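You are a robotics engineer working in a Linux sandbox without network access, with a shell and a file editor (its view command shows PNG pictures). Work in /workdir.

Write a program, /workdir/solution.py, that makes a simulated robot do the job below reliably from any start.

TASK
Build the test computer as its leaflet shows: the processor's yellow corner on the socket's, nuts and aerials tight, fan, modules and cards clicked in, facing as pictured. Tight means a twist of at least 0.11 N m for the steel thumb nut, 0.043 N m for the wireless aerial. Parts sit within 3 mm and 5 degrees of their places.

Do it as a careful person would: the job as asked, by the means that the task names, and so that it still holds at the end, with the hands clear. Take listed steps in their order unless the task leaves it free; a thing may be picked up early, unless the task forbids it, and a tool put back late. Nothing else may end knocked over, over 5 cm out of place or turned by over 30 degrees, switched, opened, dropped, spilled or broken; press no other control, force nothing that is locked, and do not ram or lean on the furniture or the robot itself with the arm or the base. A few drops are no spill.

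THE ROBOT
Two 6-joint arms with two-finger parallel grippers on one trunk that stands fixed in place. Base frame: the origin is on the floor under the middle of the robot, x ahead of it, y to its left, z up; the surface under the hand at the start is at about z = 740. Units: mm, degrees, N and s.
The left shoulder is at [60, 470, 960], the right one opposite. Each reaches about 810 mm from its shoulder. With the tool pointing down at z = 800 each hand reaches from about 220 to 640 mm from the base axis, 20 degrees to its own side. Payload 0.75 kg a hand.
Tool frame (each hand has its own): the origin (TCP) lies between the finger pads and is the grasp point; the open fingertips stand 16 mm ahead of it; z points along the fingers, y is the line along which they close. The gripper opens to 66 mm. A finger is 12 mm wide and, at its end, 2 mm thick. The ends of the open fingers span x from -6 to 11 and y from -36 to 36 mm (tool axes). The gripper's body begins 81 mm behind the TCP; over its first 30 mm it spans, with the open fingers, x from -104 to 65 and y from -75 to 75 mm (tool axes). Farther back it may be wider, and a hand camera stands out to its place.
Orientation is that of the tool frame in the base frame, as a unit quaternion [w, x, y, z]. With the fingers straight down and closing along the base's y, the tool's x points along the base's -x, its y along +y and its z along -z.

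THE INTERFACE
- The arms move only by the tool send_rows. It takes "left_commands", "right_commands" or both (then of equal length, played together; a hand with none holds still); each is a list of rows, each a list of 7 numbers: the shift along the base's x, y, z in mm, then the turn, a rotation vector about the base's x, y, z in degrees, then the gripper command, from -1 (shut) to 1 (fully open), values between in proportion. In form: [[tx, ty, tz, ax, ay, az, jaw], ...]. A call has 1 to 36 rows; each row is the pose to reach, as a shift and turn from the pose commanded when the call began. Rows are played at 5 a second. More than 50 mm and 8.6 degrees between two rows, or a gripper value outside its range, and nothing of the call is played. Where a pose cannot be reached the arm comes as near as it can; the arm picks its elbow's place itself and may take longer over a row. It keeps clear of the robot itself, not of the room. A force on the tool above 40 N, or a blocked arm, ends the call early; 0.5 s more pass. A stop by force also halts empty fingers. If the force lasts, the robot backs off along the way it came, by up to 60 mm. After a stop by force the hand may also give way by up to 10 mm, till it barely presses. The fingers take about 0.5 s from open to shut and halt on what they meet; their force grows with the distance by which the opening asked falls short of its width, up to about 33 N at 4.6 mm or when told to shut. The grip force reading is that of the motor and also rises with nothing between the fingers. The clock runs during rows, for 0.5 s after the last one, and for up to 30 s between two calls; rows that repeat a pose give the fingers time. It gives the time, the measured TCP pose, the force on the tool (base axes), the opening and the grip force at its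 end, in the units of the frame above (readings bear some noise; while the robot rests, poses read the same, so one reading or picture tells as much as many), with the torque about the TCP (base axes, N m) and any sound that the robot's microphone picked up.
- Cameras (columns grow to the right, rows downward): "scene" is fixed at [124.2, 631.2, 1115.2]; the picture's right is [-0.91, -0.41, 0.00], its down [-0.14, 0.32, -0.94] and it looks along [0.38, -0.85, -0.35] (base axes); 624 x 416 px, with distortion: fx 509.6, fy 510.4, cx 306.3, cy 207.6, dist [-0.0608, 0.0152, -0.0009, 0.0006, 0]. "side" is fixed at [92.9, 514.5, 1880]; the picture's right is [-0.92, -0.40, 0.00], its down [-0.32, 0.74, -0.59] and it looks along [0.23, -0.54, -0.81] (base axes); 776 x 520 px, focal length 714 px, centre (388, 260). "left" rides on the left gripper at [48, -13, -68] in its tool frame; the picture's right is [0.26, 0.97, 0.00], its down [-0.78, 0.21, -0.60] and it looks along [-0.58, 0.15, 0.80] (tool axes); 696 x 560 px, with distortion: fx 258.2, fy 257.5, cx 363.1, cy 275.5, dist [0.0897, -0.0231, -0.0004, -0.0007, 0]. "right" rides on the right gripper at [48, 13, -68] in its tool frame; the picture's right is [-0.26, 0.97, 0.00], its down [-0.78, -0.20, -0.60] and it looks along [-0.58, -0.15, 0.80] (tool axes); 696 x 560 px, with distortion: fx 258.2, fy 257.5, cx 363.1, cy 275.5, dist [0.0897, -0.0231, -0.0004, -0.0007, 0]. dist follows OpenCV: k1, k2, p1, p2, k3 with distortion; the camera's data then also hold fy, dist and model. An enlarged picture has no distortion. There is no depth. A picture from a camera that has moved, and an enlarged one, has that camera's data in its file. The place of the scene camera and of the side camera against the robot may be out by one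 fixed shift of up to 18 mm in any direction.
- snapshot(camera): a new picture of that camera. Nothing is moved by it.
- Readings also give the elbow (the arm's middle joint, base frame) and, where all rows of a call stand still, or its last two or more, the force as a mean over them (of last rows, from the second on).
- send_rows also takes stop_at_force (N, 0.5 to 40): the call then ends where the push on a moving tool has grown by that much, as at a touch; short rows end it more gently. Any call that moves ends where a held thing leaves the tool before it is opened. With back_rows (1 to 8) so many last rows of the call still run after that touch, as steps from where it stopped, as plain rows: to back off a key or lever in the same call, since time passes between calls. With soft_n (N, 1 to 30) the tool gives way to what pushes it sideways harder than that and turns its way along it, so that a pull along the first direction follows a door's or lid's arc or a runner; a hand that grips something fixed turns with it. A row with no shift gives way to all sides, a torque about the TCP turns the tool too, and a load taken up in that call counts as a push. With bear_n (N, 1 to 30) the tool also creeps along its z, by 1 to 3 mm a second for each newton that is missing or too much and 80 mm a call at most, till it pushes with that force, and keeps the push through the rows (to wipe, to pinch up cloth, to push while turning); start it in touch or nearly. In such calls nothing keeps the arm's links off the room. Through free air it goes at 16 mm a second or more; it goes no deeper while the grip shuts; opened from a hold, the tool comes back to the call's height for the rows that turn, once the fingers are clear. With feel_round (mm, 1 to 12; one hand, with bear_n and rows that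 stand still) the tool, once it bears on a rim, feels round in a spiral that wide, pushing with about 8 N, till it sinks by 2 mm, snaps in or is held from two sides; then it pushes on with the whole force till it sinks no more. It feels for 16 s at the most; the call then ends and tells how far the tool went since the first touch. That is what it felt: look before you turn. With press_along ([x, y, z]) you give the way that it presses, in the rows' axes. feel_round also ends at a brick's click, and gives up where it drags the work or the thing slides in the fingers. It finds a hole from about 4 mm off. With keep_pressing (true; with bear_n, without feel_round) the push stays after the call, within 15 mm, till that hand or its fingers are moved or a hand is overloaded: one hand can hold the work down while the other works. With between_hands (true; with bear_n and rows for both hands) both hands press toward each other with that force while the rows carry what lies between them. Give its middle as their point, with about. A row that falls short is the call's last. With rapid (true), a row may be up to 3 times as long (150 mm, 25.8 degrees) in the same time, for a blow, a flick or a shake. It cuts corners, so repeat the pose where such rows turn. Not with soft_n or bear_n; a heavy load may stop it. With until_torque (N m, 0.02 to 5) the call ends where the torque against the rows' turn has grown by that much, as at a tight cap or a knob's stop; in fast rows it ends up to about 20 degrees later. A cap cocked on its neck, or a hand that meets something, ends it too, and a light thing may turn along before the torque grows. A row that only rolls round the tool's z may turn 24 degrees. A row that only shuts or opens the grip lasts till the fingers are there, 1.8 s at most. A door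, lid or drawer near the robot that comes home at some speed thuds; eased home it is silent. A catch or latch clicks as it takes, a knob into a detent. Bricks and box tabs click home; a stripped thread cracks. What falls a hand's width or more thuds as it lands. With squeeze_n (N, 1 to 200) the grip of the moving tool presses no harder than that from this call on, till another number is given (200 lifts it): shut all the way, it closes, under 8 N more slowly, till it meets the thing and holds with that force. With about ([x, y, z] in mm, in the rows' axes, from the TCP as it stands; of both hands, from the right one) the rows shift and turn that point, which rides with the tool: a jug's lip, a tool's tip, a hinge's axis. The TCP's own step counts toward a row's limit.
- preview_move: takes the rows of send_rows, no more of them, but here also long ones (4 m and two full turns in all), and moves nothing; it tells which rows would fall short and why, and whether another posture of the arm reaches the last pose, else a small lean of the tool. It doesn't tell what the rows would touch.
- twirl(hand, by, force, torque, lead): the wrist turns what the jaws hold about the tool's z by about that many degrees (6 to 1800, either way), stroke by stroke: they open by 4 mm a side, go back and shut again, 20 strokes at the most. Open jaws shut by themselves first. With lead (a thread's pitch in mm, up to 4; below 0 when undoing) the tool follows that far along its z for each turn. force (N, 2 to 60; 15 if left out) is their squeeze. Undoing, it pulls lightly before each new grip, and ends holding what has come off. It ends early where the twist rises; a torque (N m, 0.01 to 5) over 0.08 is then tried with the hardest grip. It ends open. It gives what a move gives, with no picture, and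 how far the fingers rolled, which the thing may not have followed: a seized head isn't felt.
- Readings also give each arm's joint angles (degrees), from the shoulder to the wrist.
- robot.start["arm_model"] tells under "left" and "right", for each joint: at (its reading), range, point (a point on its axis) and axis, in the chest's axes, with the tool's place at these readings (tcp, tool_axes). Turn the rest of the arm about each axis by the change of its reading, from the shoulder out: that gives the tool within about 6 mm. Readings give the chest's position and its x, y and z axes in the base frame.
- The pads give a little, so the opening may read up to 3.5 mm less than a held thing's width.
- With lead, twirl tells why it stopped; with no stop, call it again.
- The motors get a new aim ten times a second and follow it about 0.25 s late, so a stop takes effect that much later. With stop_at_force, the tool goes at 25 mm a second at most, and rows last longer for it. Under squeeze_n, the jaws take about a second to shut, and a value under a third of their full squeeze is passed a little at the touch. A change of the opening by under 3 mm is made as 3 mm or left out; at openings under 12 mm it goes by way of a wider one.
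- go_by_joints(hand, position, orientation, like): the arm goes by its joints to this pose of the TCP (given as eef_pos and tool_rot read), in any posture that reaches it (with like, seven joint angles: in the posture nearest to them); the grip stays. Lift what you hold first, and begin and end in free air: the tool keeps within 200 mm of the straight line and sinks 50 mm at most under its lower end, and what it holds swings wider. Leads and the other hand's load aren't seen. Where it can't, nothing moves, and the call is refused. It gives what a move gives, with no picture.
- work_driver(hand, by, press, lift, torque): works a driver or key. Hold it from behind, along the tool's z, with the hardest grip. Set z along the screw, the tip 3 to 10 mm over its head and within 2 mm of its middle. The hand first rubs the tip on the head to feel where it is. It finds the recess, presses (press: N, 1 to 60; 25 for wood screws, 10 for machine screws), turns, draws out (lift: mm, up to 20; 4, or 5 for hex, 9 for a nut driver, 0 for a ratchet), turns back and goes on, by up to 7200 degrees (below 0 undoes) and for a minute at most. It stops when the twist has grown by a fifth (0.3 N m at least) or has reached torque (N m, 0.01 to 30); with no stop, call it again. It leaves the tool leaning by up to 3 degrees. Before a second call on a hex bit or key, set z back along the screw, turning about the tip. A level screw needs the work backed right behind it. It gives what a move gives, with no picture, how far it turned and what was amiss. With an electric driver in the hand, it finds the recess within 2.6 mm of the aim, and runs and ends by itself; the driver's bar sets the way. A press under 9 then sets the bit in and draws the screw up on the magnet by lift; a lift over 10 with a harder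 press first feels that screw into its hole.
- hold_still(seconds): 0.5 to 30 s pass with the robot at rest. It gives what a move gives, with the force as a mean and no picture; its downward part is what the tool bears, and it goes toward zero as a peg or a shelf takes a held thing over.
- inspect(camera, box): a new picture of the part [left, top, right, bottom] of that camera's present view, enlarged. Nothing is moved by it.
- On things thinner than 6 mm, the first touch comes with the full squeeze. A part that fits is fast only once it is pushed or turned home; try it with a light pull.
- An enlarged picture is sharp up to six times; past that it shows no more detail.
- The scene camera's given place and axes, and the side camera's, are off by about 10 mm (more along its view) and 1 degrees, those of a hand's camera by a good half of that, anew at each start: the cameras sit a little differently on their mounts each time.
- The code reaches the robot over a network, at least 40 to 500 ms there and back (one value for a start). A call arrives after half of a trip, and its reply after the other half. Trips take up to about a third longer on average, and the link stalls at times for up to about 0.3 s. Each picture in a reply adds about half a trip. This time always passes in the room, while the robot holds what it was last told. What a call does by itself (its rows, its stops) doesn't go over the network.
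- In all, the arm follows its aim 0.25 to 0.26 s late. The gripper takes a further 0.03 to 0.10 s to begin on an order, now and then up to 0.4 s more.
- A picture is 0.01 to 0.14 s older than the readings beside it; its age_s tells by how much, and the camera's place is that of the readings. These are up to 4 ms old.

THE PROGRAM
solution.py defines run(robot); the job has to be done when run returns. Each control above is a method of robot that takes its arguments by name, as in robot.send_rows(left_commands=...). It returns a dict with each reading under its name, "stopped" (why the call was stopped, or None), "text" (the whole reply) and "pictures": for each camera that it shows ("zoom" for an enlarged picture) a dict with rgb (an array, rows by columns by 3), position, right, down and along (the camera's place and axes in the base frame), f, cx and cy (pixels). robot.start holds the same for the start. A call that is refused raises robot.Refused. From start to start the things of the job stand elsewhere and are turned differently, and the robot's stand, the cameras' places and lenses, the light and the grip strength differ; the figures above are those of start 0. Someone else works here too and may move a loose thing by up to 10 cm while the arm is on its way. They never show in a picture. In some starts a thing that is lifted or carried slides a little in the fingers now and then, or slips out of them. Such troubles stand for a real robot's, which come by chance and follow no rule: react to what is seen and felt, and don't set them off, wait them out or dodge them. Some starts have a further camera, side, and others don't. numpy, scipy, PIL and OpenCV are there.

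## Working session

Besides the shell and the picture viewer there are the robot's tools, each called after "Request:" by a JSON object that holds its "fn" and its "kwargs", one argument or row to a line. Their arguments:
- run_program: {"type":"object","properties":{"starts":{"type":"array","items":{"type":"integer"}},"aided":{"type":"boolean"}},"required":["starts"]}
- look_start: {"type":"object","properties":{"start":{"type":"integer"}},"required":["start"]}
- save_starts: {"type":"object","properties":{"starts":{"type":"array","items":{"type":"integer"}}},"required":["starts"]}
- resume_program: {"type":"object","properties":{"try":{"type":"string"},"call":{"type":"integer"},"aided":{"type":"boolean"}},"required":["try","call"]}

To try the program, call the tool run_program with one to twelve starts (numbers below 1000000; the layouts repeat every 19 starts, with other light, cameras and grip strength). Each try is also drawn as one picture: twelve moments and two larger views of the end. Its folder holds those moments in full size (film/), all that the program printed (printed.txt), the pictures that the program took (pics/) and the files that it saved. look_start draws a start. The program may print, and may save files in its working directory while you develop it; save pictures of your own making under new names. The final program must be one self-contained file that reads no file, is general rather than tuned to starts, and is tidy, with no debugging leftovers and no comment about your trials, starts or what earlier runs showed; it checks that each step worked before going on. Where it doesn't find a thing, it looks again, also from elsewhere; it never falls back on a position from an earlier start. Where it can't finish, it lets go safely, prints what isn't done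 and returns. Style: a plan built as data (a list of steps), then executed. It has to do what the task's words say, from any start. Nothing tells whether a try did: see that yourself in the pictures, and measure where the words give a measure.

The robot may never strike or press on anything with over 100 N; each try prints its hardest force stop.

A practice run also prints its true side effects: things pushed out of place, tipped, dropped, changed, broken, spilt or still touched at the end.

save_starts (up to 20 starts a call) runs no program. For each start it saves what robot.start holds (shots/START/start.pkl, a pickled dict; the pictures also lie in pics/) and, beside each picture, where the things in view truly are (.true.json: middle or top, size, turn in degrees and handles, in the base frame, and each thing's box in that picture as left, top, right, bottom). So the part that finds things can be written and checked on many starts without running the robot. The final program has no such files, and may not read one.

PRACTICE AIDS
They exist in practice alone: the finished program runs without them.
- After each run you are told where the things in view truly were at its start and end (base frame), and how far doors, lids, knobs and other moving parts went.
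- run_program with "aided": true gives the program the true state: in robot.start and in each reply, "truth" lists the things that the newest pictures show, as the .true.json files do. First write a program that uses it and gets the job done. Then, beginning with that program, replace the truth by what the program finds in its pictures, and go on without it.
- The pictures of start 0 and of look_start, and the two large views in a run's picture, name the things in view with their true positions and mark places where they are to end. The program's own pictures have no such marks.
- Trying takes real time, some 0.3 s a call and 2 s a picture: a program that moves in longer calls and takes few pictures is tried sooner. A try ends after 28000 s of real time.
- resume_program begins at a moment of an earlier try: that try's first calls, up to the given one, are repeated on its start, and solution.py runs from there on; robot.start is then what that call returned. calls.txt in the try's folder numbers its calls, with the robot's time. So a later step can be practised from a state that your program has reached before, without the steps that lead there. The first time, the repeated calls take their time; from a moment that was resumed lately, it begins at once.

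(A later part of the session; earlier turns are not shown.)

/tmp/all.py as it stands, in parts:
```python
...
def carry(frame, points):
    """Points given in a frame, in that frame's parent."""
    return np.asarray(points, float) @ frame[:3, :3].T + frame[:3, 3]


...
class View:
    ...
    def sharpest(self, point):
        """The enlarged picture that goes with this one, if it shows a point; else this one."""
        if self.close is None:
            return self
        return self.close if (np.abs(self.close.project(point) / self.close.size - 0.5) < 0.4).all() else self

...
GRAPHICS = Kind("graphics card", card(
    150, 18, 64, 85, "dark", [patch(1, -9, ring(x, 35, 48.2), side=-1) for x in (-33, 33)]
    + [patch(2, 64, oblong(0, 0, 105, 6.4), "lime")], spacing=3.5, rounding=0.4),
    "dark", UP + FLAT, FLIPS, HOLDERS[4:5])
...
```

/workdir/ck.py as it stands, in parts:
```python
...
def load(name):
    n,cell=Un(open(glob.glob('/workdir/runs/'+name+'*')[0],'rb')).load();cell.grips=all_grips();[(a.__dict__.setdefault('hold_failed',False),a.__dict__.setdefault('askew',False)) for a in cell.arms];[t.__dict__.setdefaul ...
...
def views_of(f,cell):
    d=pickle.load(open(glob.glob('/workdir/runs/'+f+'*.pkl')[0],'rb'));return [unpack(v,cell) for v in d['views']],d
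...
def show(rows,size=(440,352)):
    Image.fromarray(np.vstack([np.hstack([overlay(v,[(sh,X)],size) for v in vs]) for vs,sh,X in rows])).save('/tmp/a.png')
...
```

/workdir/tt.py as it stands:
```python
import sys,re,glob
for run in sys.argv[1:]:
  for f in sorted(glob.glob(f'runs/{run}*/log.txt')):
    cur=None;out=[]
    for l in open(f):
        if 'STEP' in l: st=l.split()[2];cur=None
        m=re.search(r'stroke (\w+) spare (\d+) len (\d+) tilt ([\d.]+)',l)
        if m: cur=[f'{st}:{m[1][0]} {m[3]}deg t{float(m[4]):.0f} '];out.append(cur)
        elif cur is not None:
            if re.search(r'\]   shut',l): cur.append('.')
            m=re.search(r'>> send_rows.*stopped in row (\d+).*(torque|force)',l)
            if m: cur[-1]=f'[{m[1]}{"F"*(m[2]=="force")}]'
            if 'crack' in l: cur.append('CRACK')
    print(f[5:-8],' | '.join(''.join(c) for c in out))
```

```bash
cd /workdir; ./py tt.py 052; grep -n "STEP 9" -A32 runs/052_start70/log.txt | grep -v "press 3" | cut -c1-230; grep -n "graphics" runs/052_start70/log.txt | head -3 | cut -c1-200
```

```text
052_start61 2:l 282deg t10 ........[15][3] | 3:l 108deg t30 ......................[4][7][7].[4][3] | 11:r 282deg t10 ...[17][3] | 12:r 288deg t10 ...[15][3]
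052_start70 2:r 120deg t20 ....................[11][3] | 3:r 30deg t40 ...............................................................................................................[3]........................[3]........................[3].[2].. | 3:r 24deg t40 ......................................................................................................................................................................................................................... | 11:r 150deg t20 .......[18][3] | 12:r 288deg t10 ...[21][2]
1431:[5644] STEP 9 graphics card clicked in sim 10073s
1432-[5649]   find graphics card 0.47 [ -49.78 -248.13   46.84] tilt 0.1 moved 3.1 180 twins [0.41 0.33 0.28 0.47]
1433-[5649]   plan graphics card right set in 0.0s 1.1
1434-[5653]   board slid [-1.77 -0.45  0.52  0.05 -0.03 -0.59]
1435-[5661]   land 8 calls [ 1.03  0.47  0.02  0.   -0.05  0.3 ]
1436-[5663]   shut right gap 17.6 force 32.9
1437-[5663]   take graphics card right tilt 20 open 38 sup 0.55 refit [ 4.58 -0.42 -0.23  0.01 -0.19  0.68] gap 17.6/18.0 miss [ 0.64  0.05 -0.19  0.1  -0.15  0.16]
1438-[5665]   measure graphics card sup 0.41 gap 17.6 change [ 1.36 -0.63 -1.95 -1.85  1.16 -0.04] doubt [0.64]
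1439-[5666]   measure graphics card sup 0.42 gap 17.6 change [ 2.74 -0.18  0.16  0.92 -1.42 -0.17] doubt [0.65]
1440-[5667]   measure graphics card sup 0.45 gap 17.6 change [-2.48  0.5  -4.07 -0.2   6.03  1.52] doubt [0.66]
1441-[5667]   plan graphics card right set in 0.0s 0.5
1442-[5667]   set_in right tilt 14.199999999999989
1443-[5673]   measure graphics card sup 0.56 gap 17.6 change [-1.6   0.26  6.18 -0.31 -5.55 -1.59] doubt [0.13 0.13]
1444-[5676]   measure graphics card sup 0.54 gap 17.6 change [-0.4  -0.17 -0.28  0.7   0.02  0.26] doubt [0.13 0.12]
1445-[5684]   land 8 calls [-0.4   0.38  1.02 -0.17  0.19  0.02]
1448-[5687]     press 4 4N [0.6 0.3 4.3]
1449-[5688]     press 4 8N [ 0.7 -0.7  2.7]
1450-[5689]    >> send_rows heard: snap
1451-[5689]     press 4 12N [ 0.4 -2.1 -0.3]
1452-[5690]     press 4 7N [-0.1 -1.3 -0.1]
1453-[5695]   seat graphics card 0.60 [-0.01 -0.42  0.16  0.49  0.39  0.34]
1454-[5695] STEP 10 sound card clicked in sim 10185s
1455-[5701]   find sound card 0.67 [-104.86 -252.33   40.89] tilt 0.2 moved 3.1 0 twins [0.67 0.47 0.47 0.32]
1456-[5701]   plan sound card right set in 0.0s 1.7
1457-[5710]   land 4 calls [-1.13 -0.1  -0.58 -0.07  0.11 -0.22]
1458-[5712]   shut right gap 7.8 force 33.2
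1459-[5712]   take sound card right tilt 10 open 29 sup 0.69 refit [-0.17  0.28  0.    0.13 -0.03 -0.12] gap 7.8/9.0 miss [-0.56  0.36 -0.29 -0.05 -0.05 -0.31]
1460-[5715]   measure sound card sup 0.62 gap 7.8 change [ 0.72 -0.18 -1.1   0.63  0.24  0.04] doubt [0.7]
1461-[5715]   plan sound card right set in 0.0s 1.4
1462-[5715]   set_in right tilt 10.199999999999989
1463-[5724]   measure sound card sup 0.61 gap 7.8 change [-0.08 -0.07  1.03 -0.59  0.07 -0.16] doubt [0.19 0.28]
2:[66]   coarse graphics card 0.31
1431:[5644] STEP 9 graphics card clicked in sim 10073s
1432:[5649]   find graphics card 0.47 [ -49.78 -248.13   46.84] tilt 0.1 moved 3.1 180 twins [0.41 0.33 0.28 0.47]
```

```bash
cd /workdir && awk '/STEP 3/,/STEP 4/' runs/052_start70/log.txt | grep -E "stroke|stopped|!!|seat" | cut -c1-170 | awk 'NR<4 || NR%9==0 || /!!|stroke (left|right)/' | head -70
```

```text
[769]   seat thumb nut 0.60 [ 0.18 -0.8  -0.42 -0.71  1.57  0.02]
[769]   stroke right spare 14 len 30 tilt 40.0 [-3.8  -4.22 30.21] 0.2s
[779]   stroke end F [-9.9 -8.8  0.9] T [0.19 0.04 0.05] gap 14.9 [-0.5  -0.45 -2.6   0.21 -0.08 -0.04]
[845]   stroke end F [-8.2 -7.9  2.1] T [ 0.18 -0.01  0.03] gap 14.9 [-0.35 -0.25  1.16  0.25 -0.09 -0.18]
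[910]   stroke end F [-12.  -10.5   4.2] T [ 0.11 -0.06 -0.01] gap 13.8 [ 0.48  0.19  2.81  0.23  0.08 -0.17]
[1015]   stroke end F [-6.9 -6.3  1.3] T [ 0.09 -0.03  0.03] gap 14.9 [ 1.2   0.33 -0.55  0.67 -0.38  0.16]
[1084]   stroke end F [-12.8 -10.7   3.9] T [ 0.1  -0.04  0.02] gap 14.0 [ 0.1  -0.05  0.63  0.11  0.1   0.23]
[1209]   stroke end F [-9.4 -7.8  2. ] T [ 0.06 -0.03  0.05] gap 14.9 [ 1.02  0.04  1.13  0.15  0.04 -0.09]
[1318]   stroke end F [-14.  -11.7   6.7] T [0.02 0.02 0.03] gap 13.8 [ 1.25  0.25  4.63 -0.08 -0.01  0.04]
[1467]   stroke end F [-13.1 -12.2   3. ] T [ 0.09 -0.02  0.04] gap 14.9 [ 1.19  0.64  0.75  0.04  0.19 -0.5 ]
[1596]   stroke end F [-12.4 -11.    3.4] T [0.14 0.03 0.01] gap 14.0 [ 0.69  0.23  0.36  0.04  0.39 -0.41]
[1697]   stroke end F [-11.8 -10.2   4.2] T [0.08 0.08 0.  ] gap 14.9 [ 0.82  0.28 -0.33 -0.08  0.28 -0.18]
[1830]   stroke end F [-6.9 -5.2 -0.9] T [0.19 0.03 0.07] gap 13.8 [ 1.69  0.43 -0.33  0.37  0.17 -0.18]
[1963]   stroke end F [-9.5 -7.8  3.6] T [ 0.21 -0.06  0.21] gap 14.0 [ 1.65  0.45  1.68  0.22 -0.07  0.45]
[2072]   stroke end F [-1.2 -1.   8.1] T [-0.07  0.18  0.01] gap 14.0 [ 1.7   0.98  0.23  0.11 -0.07 -0.17]
[2140]   stroke end F [-9.1 -9.1  1. ] T [ 0.18 -0.13  0.12] gap 14.0 [-0.5  -0.58 -2.61 -0.07 -0.07  0.16]
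[2245]   stroke end F [-10.8 -10.7   1.9] T [ 0.11 -0.02  0.04] gap 14.0 [-1.02 -0.58 -1.3  -0.11  0.21  0.23]
[2350]   stroke end F [-9.5 -8.1  2.3] T [ 0.18 -0.01  0.06] gap 14.0 [-0.31  0.09  0.75 -0.05 -0.18  0.09]
[2430]   stroke end F [-11.6 -10.4   2.8] T [ 0.09 -0.01  0.04] gap 14.0 [ 0.54  0.15  0.37  0.2  -0.26  0.05]
[2535]   stroke end F [-10.9 -10.8   5.2] T [ 0.06 -0.06 -0.01] gap 14.0 [ 2.05 -0.92  4.74  0.55 -0.56 -0.1 ]
[2656]   stroke end F [-10.2  -9.7   4.3] T [ 0.05 -0.07 -0.01] gap 14.0 [ 1.17  0.19  2.    0.34 -0.07  0.2 ]
[2712]   stroke end F [-8.8 -7.4  2.6] T [ 0.13 -0.07  0.06] gap 14.0 [ 0.45 -0.27  2.26  0.31 -0.2   0.32]
!! far thumb nut tight: the thumb nut does not get tight
[2758]   stroke right spare 14 len 24 tilt 40.0 [-3.8  -4.22 30.21] 0.1s
[2788]   stroke end F [-5.4 -4.1  3.9] T [-0.1   0.02 -0.03] gap 14.3 [ 1.91  1.38  6.33  0.28 -0.55  0.08]
[2893]   stroke end F [-12.8 -11.3   2.9] T [ 0.07 -0.02 -0.05] gap 14.3 [0.8  0.36 1.15 0.09 0.18 0.3 ]
[2962]   stroke end F [-7.6 -7.1  0.5] T [ 0.12 -0.12 -0.04] gap 14.3 [ 0.82  0.42  0.32  0.16 -0.13  0.  ]
[3091]   stroke end F [-15.2 -12.4   4.3] T [ 0.04 -0.05 -0.02] gap 14.0 [ 0.74 -0.95  0.3   0.18  0.14 -0.16]
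[3176]   stroke end F [-10.6  -7.6   0.7] T [ 0.09 -0.1  -0.01] gap 14.0 [ 0.85  0.5   2.31  0.22 -0.16  0.16]
[3297]   stroke end F [-11.6 -10.    0.6] T [ 0.14 -0.03  0.09] gap 14.0 [ 0.06 -1.59 -3.48 -0.18  0.31 -0.03]
[3386]   stroke end F [-11.2  -9.3   0. ] T [ 0.13 -0.03  0.08] gap 14.0 [-1.01 -0.74 -3.51 -0.2   0.44  0.19]
[3495]   stroke end F [-9.3 -7.7  2.3] T [ 0.14 -0.06  0.08] gap 14.0 [ 0.11  0.03  1.83  0.08 -0.27  0.38]
[3596]   stroke end F [-12.1 -10.3   0.5] T [0.16 0.01 0.08] gap 14.0 [-1.16 -0.76 -3.73 -0.39  0.61  0.16]
[3697]   stroke end F [-7.5 -6.   1.2] T [ 0.26 -0.12  0.07] gap 14.0 [-0.18 -0.07  0.34  0.02 -0.09  0.23]
[3794]   stroke end F [1.2 0.5 1.3] T [0.15 0.02 0.06] gap 14.0 [-0.3  -0.3  -0.74  0.16 -0.12  0.44]
[3863]   stroke end F [-8.8 -6.7  0.5] T [ 0.12 -0.06  0.08] gap 14.0 [-0.43 -0.5   0.79 -0.01 -0.13  0.6 ]
[3944]   stroke end F [-7.5 -6.1  0.9] T [ 0.16 -0.07  0.03] gap 14.0 [ 0.1  -0.13  0.34  0.44 -0.2   0.32]
[4041]   stroke end F [-9.9 -8.5 -0.3] T [ 0.18 -0.06  0.04] gap 14.0 [-0.7  -0.37 -0.39  0.02  0.35  0.37]
[4122]   stroke end F [1.6 1.  0.8] T [-0.01  0.19  0.06] gap 14.0 [ 0.03 -0.03  0.6   0.23 -0.24  0.32]
[4227]   stroke end F [-10.5  -8.5   1. ] T [ 0.09 -0.02  0.06] gap 14.0 [ 0.35  0.22  1.29 -0.2   0.19  0.45]
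[4332]   stroke end F [-7.3 -6.7 -0.2] T [ 0.15 -0.06  0.09] gap 14.0 [-1.68 -1.32 -0.4  -0.05  0.17  0.5 ]
[4433]   stroke end F [-5.1 -5.8 -0.5] T [ 0.13 -0.1   0.02] gap 14.0 [ 1.09  0.71  3.12  0.4  -0.15  0.44]
[4534]   stroke end F [-10.9  -8.8  -1.4] T [ 0.13 -0.01  0.09] gap 14.0 [-0.87 -1.86 -0.87 -0.32  0.27  0.42]
[4635]   stroke end F [-1.6 -2.3 -1.1] T [ 0.05 -0.01  0.03] gap 14.0 [ 0.07 -0.2   2.95  0.28  0.03  0.41]
[4760]   stroke end F [-9.6 -7.7  0.6] T [ 0.18 -0.13  0.06] gap 14.0 [ 1.07  0.42  4.41  0.3  -0.39  0.34]
[4865]   stroke end F [-4.6 -3.9  0.6] T [ 0.07 -0.06  0.01] gap 14.0 [ 1.5   1.03  4.72  0.43 -0.5   0.4 ]
[4958]   stroke end F [-2.  -2.5  0.9] T [0.06 0.01 0.05] gap 14.0 [ 0.67 -0.06  2.63  0.19 -0.14  0.55]
[5079]   stroke end F [ 0.  -1.5 -0.1] T [0.08 0.02 0.07] gap 14.0 [ 0.91  0.45  1.47  0.21 -0.25  0.37]
!! far thumb nut tight: the thumb nut does not get tight
!! far thumb nut tight: there is no room to turn the thumb nut
!! far thumb nut tight: there is no room to turn the thumb nut
!! far thumb nut tight: there is no room to turn the thumb nut
!! far thumb nut tight: there is no room to turn the thumb nut
!! far thumb nut tight: there is no room to turn the thumb nut
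!! far thumb nut tight: there is no room to turn the thumb nut
!! far thumb nut tight: there is no room to turn the thumb nut
!! far thumb nut tight: there is no room to turn the thumb nut
!! far thumb nut tight: there is no room to turn the thumb nut
!! far thumb nut tight: there is no room to turn the thumb nut
```

```bash
cd /workdir && ./py tt.py 03 04 | sed -E 's/\.{20}/x/g' | cut -c1-210 | awk 'NF>3' | tail -32; awk '/STEP 3/,/STEP 4/' runs/052_start61/log.txt | grep -E "stroke|shut" | cut -c1-150 | tail -20
```

```text
033_start0 2:r 180deg t10 ............[23][4] | 3:r 102deg t20 x...[16][3]
033_start9 2:l 186deg t10 ............[13][3]
037_start0 2:r 180deg t10 ... | 11:r 186deg t20  | 11:r 186deg t20  | 11:r 186deg t20  | 11:r 186deg t20  | 11:r 186deg t20  | 12:r 288deg t10  | 12:r 288deg t10  | 12:r 288deg t10  | 12:r 288deg t10  | 12:r 28
039_start1 11:r 288deg t0 ...[16][2] | 12:r 288deg t10 ...[15][3]
039_start6 11:r 84deg t30 .............[13][4] | 12:r 288deg t10 ...[17][3]
040_start13 2:r 120deg t20 .. | 3:r 36deg t40 .. | 11:r 132deg t20 .. | 12:r 288deg t10 ..
040_start4 2:l 288deg t10  | 2:l 288deg t0 .. | 3:l 108deg t30 .. | 11:r 288deg t10  | 11:r 282deg t10  | 11:r 288deg t10  | 11:r 288deg t0 .. | 12:r 288deg t10 ..
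041_start42 2:l 282deg t10 [20F]. | 3:l 108deg t30 .. | 11:r 288deg t0 .. | 12:r 288deg t10 ..
041_start53 2:l 288deg t0 .. | 3:l 96deg t30 .. | 11:r 288deg t0 .. | 12:r 288deg t10 ..
044_start22 2:l 144deg t20 .. | 3:l 66deg t40 .. | 11:r 168deg t20 .. | 12:r 288deg t10 ..
044_start25 2:l 288deg t10 .. | 3:l 114deg t20 .. | 11:r 84deg t30 .. | 12:r 288deg t10 ..
044_start28 2:l 288deg t10 .. | 3:l 288deg t0 .. | 11:r 126deg t20 .. | 12:r 288deg t10 ..
044_start43 2:r 288deg t10 .. | 3:r 114deg t30 .. | 11:r 288deg t10 .. | 12:r 288deg t10 ..
045_start20 2:r 186deg t10 ............[17][3] | 2:r 174deg t10 [3][4] | 2:r 174deg t10 [4][3]
045_start21 2:l 288deg t0 ........[14][3] | 3:l 108deg t30 x...[3][5] | 11:r 288deg t0 ...[17][3] | 12:r 288deg t10 ...[15][3]
045_start27 2:l 138deg t20 ................[14][3] | 3:l 60deg t40 xx.......[9][3] | 11:r 144deg t20 ........[3][3] | 12:r 288deg t10 ...[20][4]
045_start38 11:r 288deg t10 ...[15][3] | 12:r 288deg t10 ...[17][3]
046_start26 2:r 288deg t0 ........[14][3] | 3:r 96deg t36 x....[2][3] | 11:r 288deg t0 ...[15][2] | 12:r 288deg t10 ...[19][3]
046_start29 2:l 288deg t0 ........[15][3] | 3:l 84deg t30 x........[3][4] | 11:r 126deg t30 ........[20][3] | 12:r 288deg t10 ...[17][3]
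046_start30 2:r 174deg t10 ..............[15][3] | 3:r 84deg t40 x........[8].[6][5] | 11:r 288deg t0 ...[14][3] | 12:r 288deg t10 ...[17][3]
046_start38 2:r 288deg t10 ........[12][5] | 3:r 144deg t20 ...............[23][2] | 11:r 288deg t10 ...[18][3] | 12:r 288deg t10 ...[14][5]
047_start31 2:l 288deg t0 ........[7][3] | 3:l 90deg t30 x....[10][2] | 11:r 126deg t30 .........[2][4] | 12:r 288deg t10 ...[15][4]
047_start32 2:r 120deg t20 ...................[16][3] | 3:r 42deg t40 xx................[3][3] | 11:r 168deg t10 ......[22][2] | 12:r 288deg t10 ....[6][5]
047_start33 2:r 174deg t10 .............[3][3] | 3:r 84deg t40 x......[6][4] | 11:r 288deg t0 ...[14][3] | 12:r 288deg t10 ...[16][3]
047_start35 2:l 288deg t0 ........[17][4] | 3:l 96deg t30 x....[4][6][7][3] | 11:r 114deg t20 ..........[3][2] | 12:r 288deg t10 ...[18][4]
047_start36 2:l 288deg t0 ........[14][8][3] | 3:l 108deg t30 x.[8][5] | 11:r 288deg t10 ...[16][2] | 12:r 288deg t10 ...[20][3]
047_start37 2:l 288deg t10 ........[10][5] | 3:l 288deg t0 .......[21][3] | 11:r 126deg t20 .........[3][3] | 12:r 288deg t10 ...[14][3]
[666]   shut left gap 14.4 force 28.1
[667]   stroke end F [-7.8  5.1  0. ] T [-0.1  -0.2   0.05] gap 14.1 [ 0.23  0.42 -1.26 -0.12 -0.14  0.48]
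[671]   shut left gap 14.7 force 27.5
[672]   stroke end F [-7.6  4.6  0.1] T [-0.07 -0.26  0.11] gap 14.1 [ 0.19 -0.74 -1.15 -0.2  -0.2   0.44]
[684]   shut left gap 15.0 force 27.9
[685]   stroke end F [-9.2  6.9  0.7] T [ 0.   -0.18  0.07] gap 14.7 [ 0.85  0.38  0.42 -0.38 -0.11  0.3 ]
[701]   shut left gap 14.4 force 28.5
[702]   stroke end F [-8.5  6.1  5.1] T [-0.12 -0.12  0.27] gap 14.1 [ 0.74 -3.06  7.69 -0.68 -0.1   1.12]
[714]   shut left gap 14.4 force 27.8
[716]   stroke end F [-1.2  3.4 -2.2] T [-0.29 -0.12 -0.13] gap 14.1 [-3.5  -1.99  1.57 -0.16  0.13 87.01]
[720]   shut left gap 14.7 force 28.0
[722]   stroke end F [ 4.3 -3.9 -0.2] T [0.17 0.29 0.06] gap 14.1 [-3.98 -0.2  -1.84  0.11  0.28 68.91]
[726]   shut left gap 14.7 force 27.9
[728]   stroke end F [ 2.9 -4.1  0.5] T [0.24 0.23 0.09] gap 14.1 [-2.37 -0.9   2.25 -0.25 -0.06 68.79]
[736]   shut left gap 14.7 force 28.0
[737]   stroke end F [-7.8  4.3  0.9] T [-0.14 -0.11  0.37] gap 14.1 [ 0.53  0.01  1.25 -0.42  0.59  1.97]
[753]   shut left gap 14.1 force 28.1
[755]   stroke end F [ 4.6 -6.4 -0.8] T [0.1  0.22 0.07] gap 14.1 [-3.6  -1.84  0.4  -0.34  0.67 88.21]
[763]   shut left gap 14.4 force 27.9
[765]   stroke end F [ 5.3 -5.6  0.9] T [0.15 0.27 0.06] gap 14.1 [-2.92 -2.02  0.99 -0.2   0.53 89.06]
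```

```bash
cd /workdir && cat > t_.py <<'E'
from ck import *
cell=load('052_start70/ck_5644')
vs,d=views_of('052_start70/dbg/5649_find',cell)
c=carry(d['found'],GRAPHICS.shape.middle)
print(len(vs),[v.camera[:3,3].round() for v in vs],[v.doubt for v in vs],d['hint'].round(2),d['found'].round(2))
show([([v.sharpest(c) for v in vs],GRAPHICS.shape,X) for X in (d['found'],d['hint'])],(600,480))
E
./py t_.py
```

```text
2 [array([ -50., -294.,  228.]), array([-139., -149.,  154.])] [0.7, 0.7] [[   0.05    1.     -0.    -51.29]
 [  -1.      0.05    0.   -250.83]
 [   0.      0.      1.     15.01]
 [   0.      0.      0.      1.  ]] [[  -0.05   -1.     -0.    -49.76]
 [   1.     -0.05   -0.   -248.08]
 [   0.     -0.      1.     14.84]
 [   0.      0.      0.      1.  ]]
```

View /tmp/a.png

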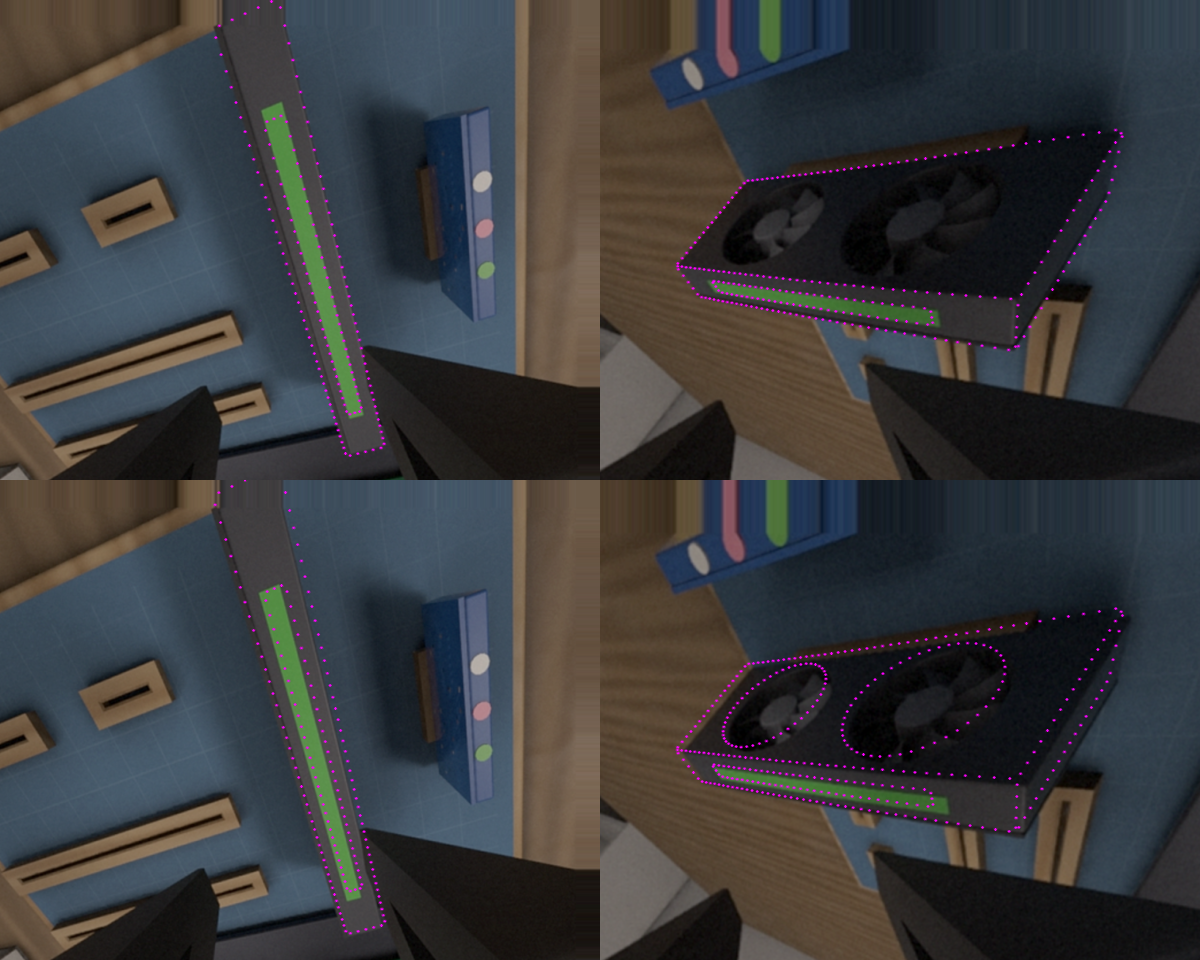

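```bash
cd /workdir; ls; ls src; wc -l src/*.py; cat src/i_search.py; cat t_.py
```

```text
__pycache__
armfit.py
armlib.py
bak_src_1
bak_src_10
bak_src_11
bak_src_12
bak_src_2
bak_src_3
bak_src_4
bak_src_5
bak_src_6
bak_src_7
bak_src_8
bak_src_9
big.py
build.py
ck.py
clean_1.py
closeload.py
col.py
col2.py
data
dev.py
e1.py
edit.py
exp.py
explib.py
fb2.py
fb3.py
fb4.py
fb5.py
fingfit.py
fingfit2.py
fitboard.py
fparts.py
ftray.py
hooks.py
ins.py
kin.py
lagfit.py
lg.py
lint.py
m4.py
mapspecks.py
mis.py
mparts.py
mv.py
offline.py
pics
py
remap.py
runs
sfm.py
sfm2.py
sh.py
shots
solution.py
src
start0
t.py
t1.py
t_.py
tclose.py
tfind.py
tm2.py
tmeasure.py
tn.py
tplan.py
truths.py
tsearch.py
tt.py
tw.py
vis.py
__pycache__
a_geom.py
b_shape.py
c_view.py
d_fit.py
e_board.py
f_parts.py
g_hand.py
h_sight.py
i_search.py
j_arm.py
k_cell.py
l_survey.py
m_grips.py
n_scene.py
o_plan.py
p_hold.py
q_build.py
r_run.py
   126 src/a_geom.py
   169 src/b_shape.py
   147 src/c_view.py
    40 src/d_fit.py
    55 src/e_board.py
    66 src/f_parts.py
    77 src/g_hand.py
   117 src/h_sight.py
   255 src/i_search.py
   169 src/j_arm.py
   399 src/k_cell.py
   122 src/l_survey.py
   147 src/m_grips.py
   149 src/n_scene.py
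   189 src/o_plan.py
   307 src/p_hold.py
   225 src/q_build.py
   165 src/r_run.py
  2924 total
from h_sight import *


# ---------------------------------------------------------------- finding the parts

# Log of red and of blue over green, log brightness against the mat, and log roughness: means, then spreads.
BACKDROP = np.array([(-0.31, 0.20, 0.0, -3.9, 0.05, 0.04, 0.22, 0.5), (-0.38, 0.25, -0.45, -3.5, 0.09, 0.06, 0.3, 0.6),
                     (0.15, -0.25, -0.06, -3.9, 0.06, 0.05, 0.2, 0.4), (0.19, -0.30, -0.5, -3.4, 0.07, 0.08, 0.3, 0.5)])
MATERIALS = {"copper": (0.43, -0.37, -0.6, -1.9, 0.16, 0.15, 0.55, 0.8),
             "dark": (-0.03, 0.03, -0.85, -2.9, 0.1, 0.09, 0.42, 0.75),
             "steel": (0, -0.02, 0.05, -2.3, 0.11, 0.1, 0.45, 0.6),
             "white": (0, 0, 0.5, -2.9, 0.07, 0.06, 0.3, 0.85),
             "red": (1.04, -0.05, -1.1, -2.7, 0.38, 0.17, 0.45, 0.7),
             "orange": (0.46, -0.58, 0, -3.1, 0.12, 0.22, 0.3, 0.65),
             "yellow": (0.08, -1.23, 0.4, -3.1, 0.07, 0.33, 0.35, 0.85),
             "blue": (-0.6, 0.53, -0.5, -3.2, 0.22, 0.08, 0.35, 0.6),
             "lime": (-0.58, -0.55, 0.5, -2.6, 0.13, 0.22, 0.3, 0.6),
             "gold": (0.04, -0.5, -0.2, -2.0, 0.07, 0.2, 0.35, 0.5),
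             "green": (-0.55, -0.11, -0.6, -2.9, 0.16, 0.12, 0.4, 0.8)}
NAMES = list(MATERIALS)


def mat_colour(views):
    """The colour in which a camera shows the tray's mat; all other colours are judged against it."""
    x, y = np.meshgrid(np.arange(-150, 125, 12), np.r_[-335:-150:12, 160:340:12])
    points, colours = np.c_[x.ravel(), y.ravel(), np.full(x.size, MAT)], []
    for view in views:
        pixels, near = view.project(points), norm(points - view.camera[:3, 3], axis=1) < 400
        colours.append(sample(view.smooth, pixels)[view.shows(pixels) & near])
    return np.median(np.vstack(colours), 0)


def likeness(view):
    """For every second pixel and each material, how likely the pixel shows it; below zero where nothing is seen."""
    if view.materials is None:
        shade = np.log(view.smooth[::2, ::2] + 8) - np.log(view.mat + 8)
        raw = np.log(view.rgb[..., 1] + np.float32(8))
        rough = cv2.GaussianBlur(np.abs(raw - cv2.GaussianBlur(raw, (0, 0), 1.2)), (0, 0), 1.5)[::2, ::2]
        traits = np.dstack([shade[..., 0] - shade[..., 1] - 0.29, shade[..., 2] - shade[..., 1] + 0.19, shade[..., 1],
                            np.log(rough + 0.01)]).astype(np.float32)
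        chances = np.dstack([(1 + (((traits - row[:4]) / row[4:]) ** 2).sum(2) / 8) ** -6 / row[4:].prod()
                             for row in np.vstack([list(MATERIALS.values()), BACKDROP]).astype(np.float32)])
        own, rest = chances[..., :len(NAMES)], chances[..., len(NAMES):].sum(2, keepdims=True)
        view.materials = (own / (0.75 * own + 0.25 * own.sum(2, keepdims=True) + rest + 0.5)).astype(np.float16)
        view.materials[view.free[::2, ::2] < 0.5] = -1
        view.materials[[0, -1]] = view.materials[:, [0, -1]] = -1
    return view.materials


def nearest_views(views, point, count):
    """The views that show a point best."""
    probes = point + 12 * np.vstack([np.eye(3), -np.eye(3)])
    worth = [view.shows(view.project(probes)).mean() ** 2 * view.focal[0] / norm(view.camera[:3, 3] - point)
             * (unit(view.camera[:3, 3] - point)[2] + 0.6) for view in views]
    return [views[index] for index in np.argsort(worth)[::-1][:count] if worth[index] > 0.3 * max(worth)]


class Search:
    """Looks for parts in some views of a stretch of the table, apart from the things that are known."""

    def __init__(self, views, known, veiled, low=(-215, -470), high=(260, 470)):
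        self.views, self.known, self.strokes = views, list(known), {}
        self.veils = {view: (likeness(view)[..., 0] >= 0).astype(np.float32) for view in views}
        for shape, frame, share in veiled:
            self.veil(shape, frame, share)
        self.grid = np.stack(np.meshgrid(*[np.arange(a, b, 5.0) for a, b in zip(low, high)], [8, 20, 34, 52],
                                         indexing="ij"), -1)
        self.cells = {view: self.cells_of(view, self.grid) for view in views}
        self.nearness = {view: (250 / norm(self.grid - view.camera[:3, 3], axis=-1).astype(np.float32)) ** 4
                         for view in views}

    def veil(self, shape, frame, share=0.0):
        """Lets the colours count only by a share where a thing shows, unless they are ruled out there."""
        for view, veil in self.veils.items():
            local = carry(inverse(view.camera) @ frame, shape.skin)
            local = local[local[:, 2] > 0.35 * norm(local, axis=1)]
            if len(local) > 2:
                hull = cv2.convexHull((view.pixels(local) / 2).astype(np.int32))
                veil[(cv2.fillConvexPoly(np.zeros(veil.shape, np.uint8), hull, 1) > 0) & (veil > 0)] = share

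    def take(self, shape, frame):
        self.known.append((shape, frame))
        self.veil(shape, frame)

    def cells_of(self, view, points):
        height, width = self.veils[view].shape
        columns, rows = np.moveaxis((view.project(points) / 2 + 0.5).astype(np.int32), -1, 0)
        return np.clip(rows, 0, height - 1) * width + np.clip(columns, 0, width - 1)

    def materials(self, view, cells, which):
        """How likely some cells of a view show some materials, and which of the cells count."""
        share = self.veils[view].ravel()[cells]
        return likeness(view).reshape(-1, len(NAMES))[cells, which] * share, share > 0

    def colour_score(self, shape, frames, views, count):
        """How well the colours in the views suit a shape at each of many poses, from 0 to 1."""
        some = np.nonzero(shape.colours != "")[0]
        some = some[pick_some(count, len(some))]
        which = [NAMES.index(colour) for colour in shape.colours[some]]
        turned = np.swapaxes(frames[:, :3, :3], 1, 2)
        points, normals = shape.points[some] @ turned + frames[:, None, :3, 3], shape.normals[some] @ turned
        total, weights = 0, np.full(len(frames), 1e-9)
        for view in views:
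            values, seen = self.materials(view, self.cells_of(view, points), which)
            weight = np.maximum((unit(view.camera[:3, 3] - points) * normals).sum(2), 0) * np.where(seen, 1, 0.25)
            total, weights = total + (weight * np.where(seen, values, 0.15)).sum(1), weights + weight.sum(1)
        return total / weights

    def edge_score(self, shape, frames, views, count):
        """How well the edges in the views suit a shape at each of many poses, from 0 to 1."""
        lines = np.vstack([shape.edges] + [line for line, _ in shape.flanks] * 2)
        radii = np.concatenate([np.zeros(len(shape.edges))]
                               + [side * radii for side in (-1, 1) for _, radii in shape.flanks])
        some = pick_some(count, len(lines))
        points, along, one, other = lines[some].transpose(1, 0, 2)[:, None] @ np.swapaxes(frames[:, :3, :3], 1, 2)
        total, weights = 0, np.full(len(frames), 1e-9)
        for view in views:
            if view not in self.strokes:
                scale = view.focal[0] / norm(view.camera[:3, 3] - frames[0, :3, 3])
                self.strokes[view] = view.strokes(int(np.clip(scale, 2, 5))).astype(np.float16)
            ray = view.camera[:3, 3] - points - frames[:, None, :3, 3]
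            spots = points + frames[:, None, :3, 3] + radii[some, None] * unit(np.cross(along, ray))
            pixels = view.project(spots)
            weight = (np.maximum((one * ray).sum(2), (other * ray).sum(2)) > 0) | (radii[some] != 0)
            values = stroke_scores(self.strokes[view], pixels, view.project(spots + along) - pixels)
            total = total + (weight * np.where(view.shows(pixels), values, 0.2)).sum(1)
            weights = weights + weight.sum(1)
        return total / weights

    def spill(self, kind, frame):
        """How much of a part's colour shows just outside of its outline at a pose."""
        values, skin = [[0.0]], carry(frame, kind.shape.skin)
        for view in self.views:
            outside, distance = np.ones(self.veils[view].shape, np.uint8), norm(view.camera[:3, 3] - frame[:3, 3])
            cv2.fillConvexPoly(outside, cv2.convexHull((view.project(skin) / 2).astype(np.int32)), 0)
            away = cv2.distanceTransform(outside, cv2.DIST_L2, 3) * 2 * distance / view.focal[0]
            values.append(likeness(view)[(away > 0.8) & (away < 3.5), NAMES.index(kind.colour)])
        return np.maximum(np.concatenate(values), 0).mean()

    def rest_score(self, shape, frames):
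        """Near 1 for poses in which a shape neither floats nor stands in the table or in known things."""
        points = carry_balls(frames, shape.feet)[..., :3]
        gap = points[..., 2].copy()
        for other, frame in self.known:
            local = carry(inverse(frame), points)
            near = ((local > other.low - 10) & (local < other.high + 10)).all(-1)
            gap[near] = np.minimum(gap[near], depth_in(other.solids, local[near]))
        return 1 / (1 + np.maximum(np.abs(gap.min(1)) - 1.2, 0) / 9)

    def score(self, shape, frames, views, count=70):
        sharp = [view.sharpest(carry(frames[0], shape.middle)) for view in views]
        return (self.colour_score(shape, frames, views, count) * (0.1 + self.edge_score(shape, frames, sharp, count))
                * self.rest_score(shape, frames))

    def spots(self, kind, count):
        """The places where a kind's colour shows most."""
        votes, weights = 0, 0.3
        for view in self.views:
            values, seen = self.materials(view, self.cells[view], NAMES.index(kind.colour))
            votes, weights = votes + seen * self.nearness[view] * values, weights + seen * self.nearness[view]
        votes = cv2.GaussianBlur((votes / weights).astype(np.float32), (0, 0), 0.7 if kind.round else 1.3)
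        spots, least = [], 0.3 * votes.max()
        while len(spots) < count and votes.max() > least:
            spots.append(self.grid[np.unravel_index(votes.argmax(), votes.shape)])
            votes[norm(self.grid[..., :2] - spots[-1][:2], axis=-1) < 18 + 0.15 * kind.shape.radius] = 0
        return spots

    def improve(self, shape, frame, views, spread, rounds):
        """Draws poses about one, again and again about the best of them; gives the last score and pose."""
        back, random = pose(-shape.middle), np.random.default_rng(0)
        frame, spread = frame @ inverse(back), np.array(spread, float)
        for _ in range(rounds):
            steps = random.normal(size=(70, 6)) * spread
            tried = np.tile(frame, (len(steps), 1, 1))
            tried[:, :3, 3] += steps[:, :3]
            tried[:, :3, :3] = Rotation.from_rotvec(steps[:, 3:], degrees=True).as_matrix() @ frame[:3, :3]
            worth = self.score(shape, tried @ back, views)
            best = steps[np.argsort(-worth)[:8]]
            frame, spread = nudged(frame, best.mean(0)), 0.4 * spread + 0.6 * best.std(0)
        return self.score(shape, (frame @ back)[None], views, 400)[0], frame @ back

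    def guesses(self, kind, spot):
        """For each way that a part may rest, the pose about a spot that suits the colours best, with its score."""
        shape, views = kind.shape, nearest_views(self.views, spot, 4)
        for up in kind.rests if views else []:
            on_end = up in UP and kind.round
            turns = [rz(yaw) @ turn(90 * np.cross(up, UP[0])) for yaw in ([0] if on_end else range(0, 360, 12))]
            height, reach = np.abs(up) @ (shape.high - shape.middle), 2 if on_end else 0.2 * shape.radius
            levels = (PCB + 1, SLOT_TOP + 2, 19) if (np.abs(spot[:2]) < (120, 145)).all() else (1, MAT + 1)
            frames = np.array([pose((spot[0] + x, spot[1] + y, level + height), rotation) @ pose(-shape.middle)
                               for rotation in turns for level in levels for x, y in ((0, 0), *(reach * CORNERS))])
            scores = self.colour_score(shape, frames, views, 60)
            yield scores.max(), (frames[scores.argmax()], views, (reach, reach, 5, 0, 0, 8))

    def sights(self, shape, frame):
        """The views that show a shape at a pose best, their enlarged pictures, and the solids that may hide it."""
        views = nearest_views(self.views, carry(frame, shape.middle), 5)
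        others = [(other.solids, place) for other, place in self.known
                  if norm(carry(place, other.middle) - frame[:3, 3]) < other.radius + shape.radius + 40]
        return views, [view.sharpest(carry(frame, shape.middle)) for view in views], others

    def mark_odds(self, kind, frame):
        """A factor that grows as a part's marks and lesser colours show, and is small if the part is on its head."""
        (views, sharp, others), marks = self.sights(kind.shape, frame), kind.shape.only_marks(kind.colour)
        found = [Edges(view, marks, frame, 1.8, others) for view in sharp if len(marks.edges)]
        shown = sum(2 * (edges.match(frame, 0.7)[1] - 0.28).sum() / len(marks.edges) for edges in found if edges.count)
        colours = self.colour_score(marks, frame[None], views, 300)[0]
        return np.exp(shown) * (0.25 + colours) * (0.25 if frame[2, 2] < -0.8 else 1)

    def weigh(self, kind, frame, spreads):
        """Fits a part's edges from a pose on; gives how sure the result is, and its pose."""
        shape, (views, sharp, others) = kind.shape, self.sights(kind.shape, frame)
        frame, support = fit(shape, frame, sharp, spreads, (frame, trust(4, 6)), others)
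        colours = self.colour_score(shape, frame[None], views, 600)[0] * (1 if len(views) > 1 else 0.4)
        return support * colours ** 0.7 * self.rest_score(shape, frame[None])[0] ** 2, frame

    def tumbled(self, shape, frame, count):
        """The best of many poses near one that are turned in any way."""
        middle = carry(frame, shape.middle)
        frames = np.tile(pose(middle), (7000, 1, 1))
        frames[1:, :3, 3] += np.random.default_rng(0).normal(size=(len(frames) - 1, 3)) * 2.8
        frames[:, :3, :3] = Rotation.random(len(frames), random_state=1).as_matrix()
        frames = frames @ pose(-shape.middle)
        return list(frames[np.argsort(-self.score(shape, frames, nearest_views(self.views, middle, 3), 45))[:count]])

    def settled(self, shape, frame):
        """Some poses near one, level or less tipped, and higher or lower, from which a fit may do better."""
        middle = carry(frame, shape.middle)
        axis = max(np.vstack([frame[:3, :3].T, -frame[:3, :3].T]), key=lambda axis: axis[2])
        tip = unit(np.cross(axis, UP[0])) * np.degrees(np.arccos(min(axis[2], 1)))
        views = nearest_views(self.views, middle, 3)
        starts = [pose(middle + [0, 0, rise], turn(share * tip) @ frame[:3, :3]) @ pose(-shape.middle)
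                  for share, rise in ((1, -3), (1, 0), (1, 3), (0.5, 0))]
        return [self.improve(shape, start, views, (2, 2, 1, 0, 0, 3), 3)[1] for start in starts if views]

    def find(self, kind, hints=()):
        """How sure the likeliest pose of a part of some kind is, and that pose."""
        def best(found, count):
            return [one for _, one in sorted(found, key=lambda one: -one[0])[:count]]
        shape = kind.shape
        guesses = [guess for spot in self.spots(kind, 8) for guess in self.guesses(kind, spot)]
        level = [self.improve(shape, *guess, 5) for guess in best(guesses, 9)]
        level += [(1, hint) for hint in hints]
        leaning = [self.improve(shape, frame, nearest_views(self.views, carry(frame, shape.middle), 4),
                                (5, 5, 4, 14, 14, 7), 7) for frame in best(level, 4)]
        fitted = [self.weigh(kind, frame, (2.5, 1.5, 1, 0.7)) for frame in best(level, 2) + best(leaning, 3)]
        fitted += [self.weigh(kind, frame, (1, 0.7)) for frame in [*kind.holders, *hints]]
        fitted += [self.weigh(kind, frame, (1.5, 1, 0.7)) for start in best(fitted, 1)
                   for frame in self.settled(shape, start)]
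        if shape.radius < 20:
            for _ in range(2):
                fitted += [self.weigh(kind, frame, (2, 1.2, 0.7)) for start in best(fitted, 1)
                           for frame in self.tumbled(shape, start, 14)]
        twins = [self.weigh(kind, frame @ twin, (1.5, 1, 0.7, 0.5)) for frame in best(fitted, 1) for twin in kind.twins]
        return max(twins, key=lambda one: one[0] * (kind.round or self.mark_odds(kind, one[1])), default=(0, None))
from ck import *
cell=load('052_start70/ck_5644')
vs,d=views_of('052_start70/dbg/5649_find',cell)
c=carry(d['found'],GRAPHICS.shape.middle)
print(len(vs),[v.camera[:3,3].round() for v in vs],[v.doubt for v in vs],d['hint'].round(2),d['found'].round(2))
show([([v.sharpest(c) for v in vs],GRAPHICS.shape,X) for X in (d['found'],d['hint'])],(600,480))
```

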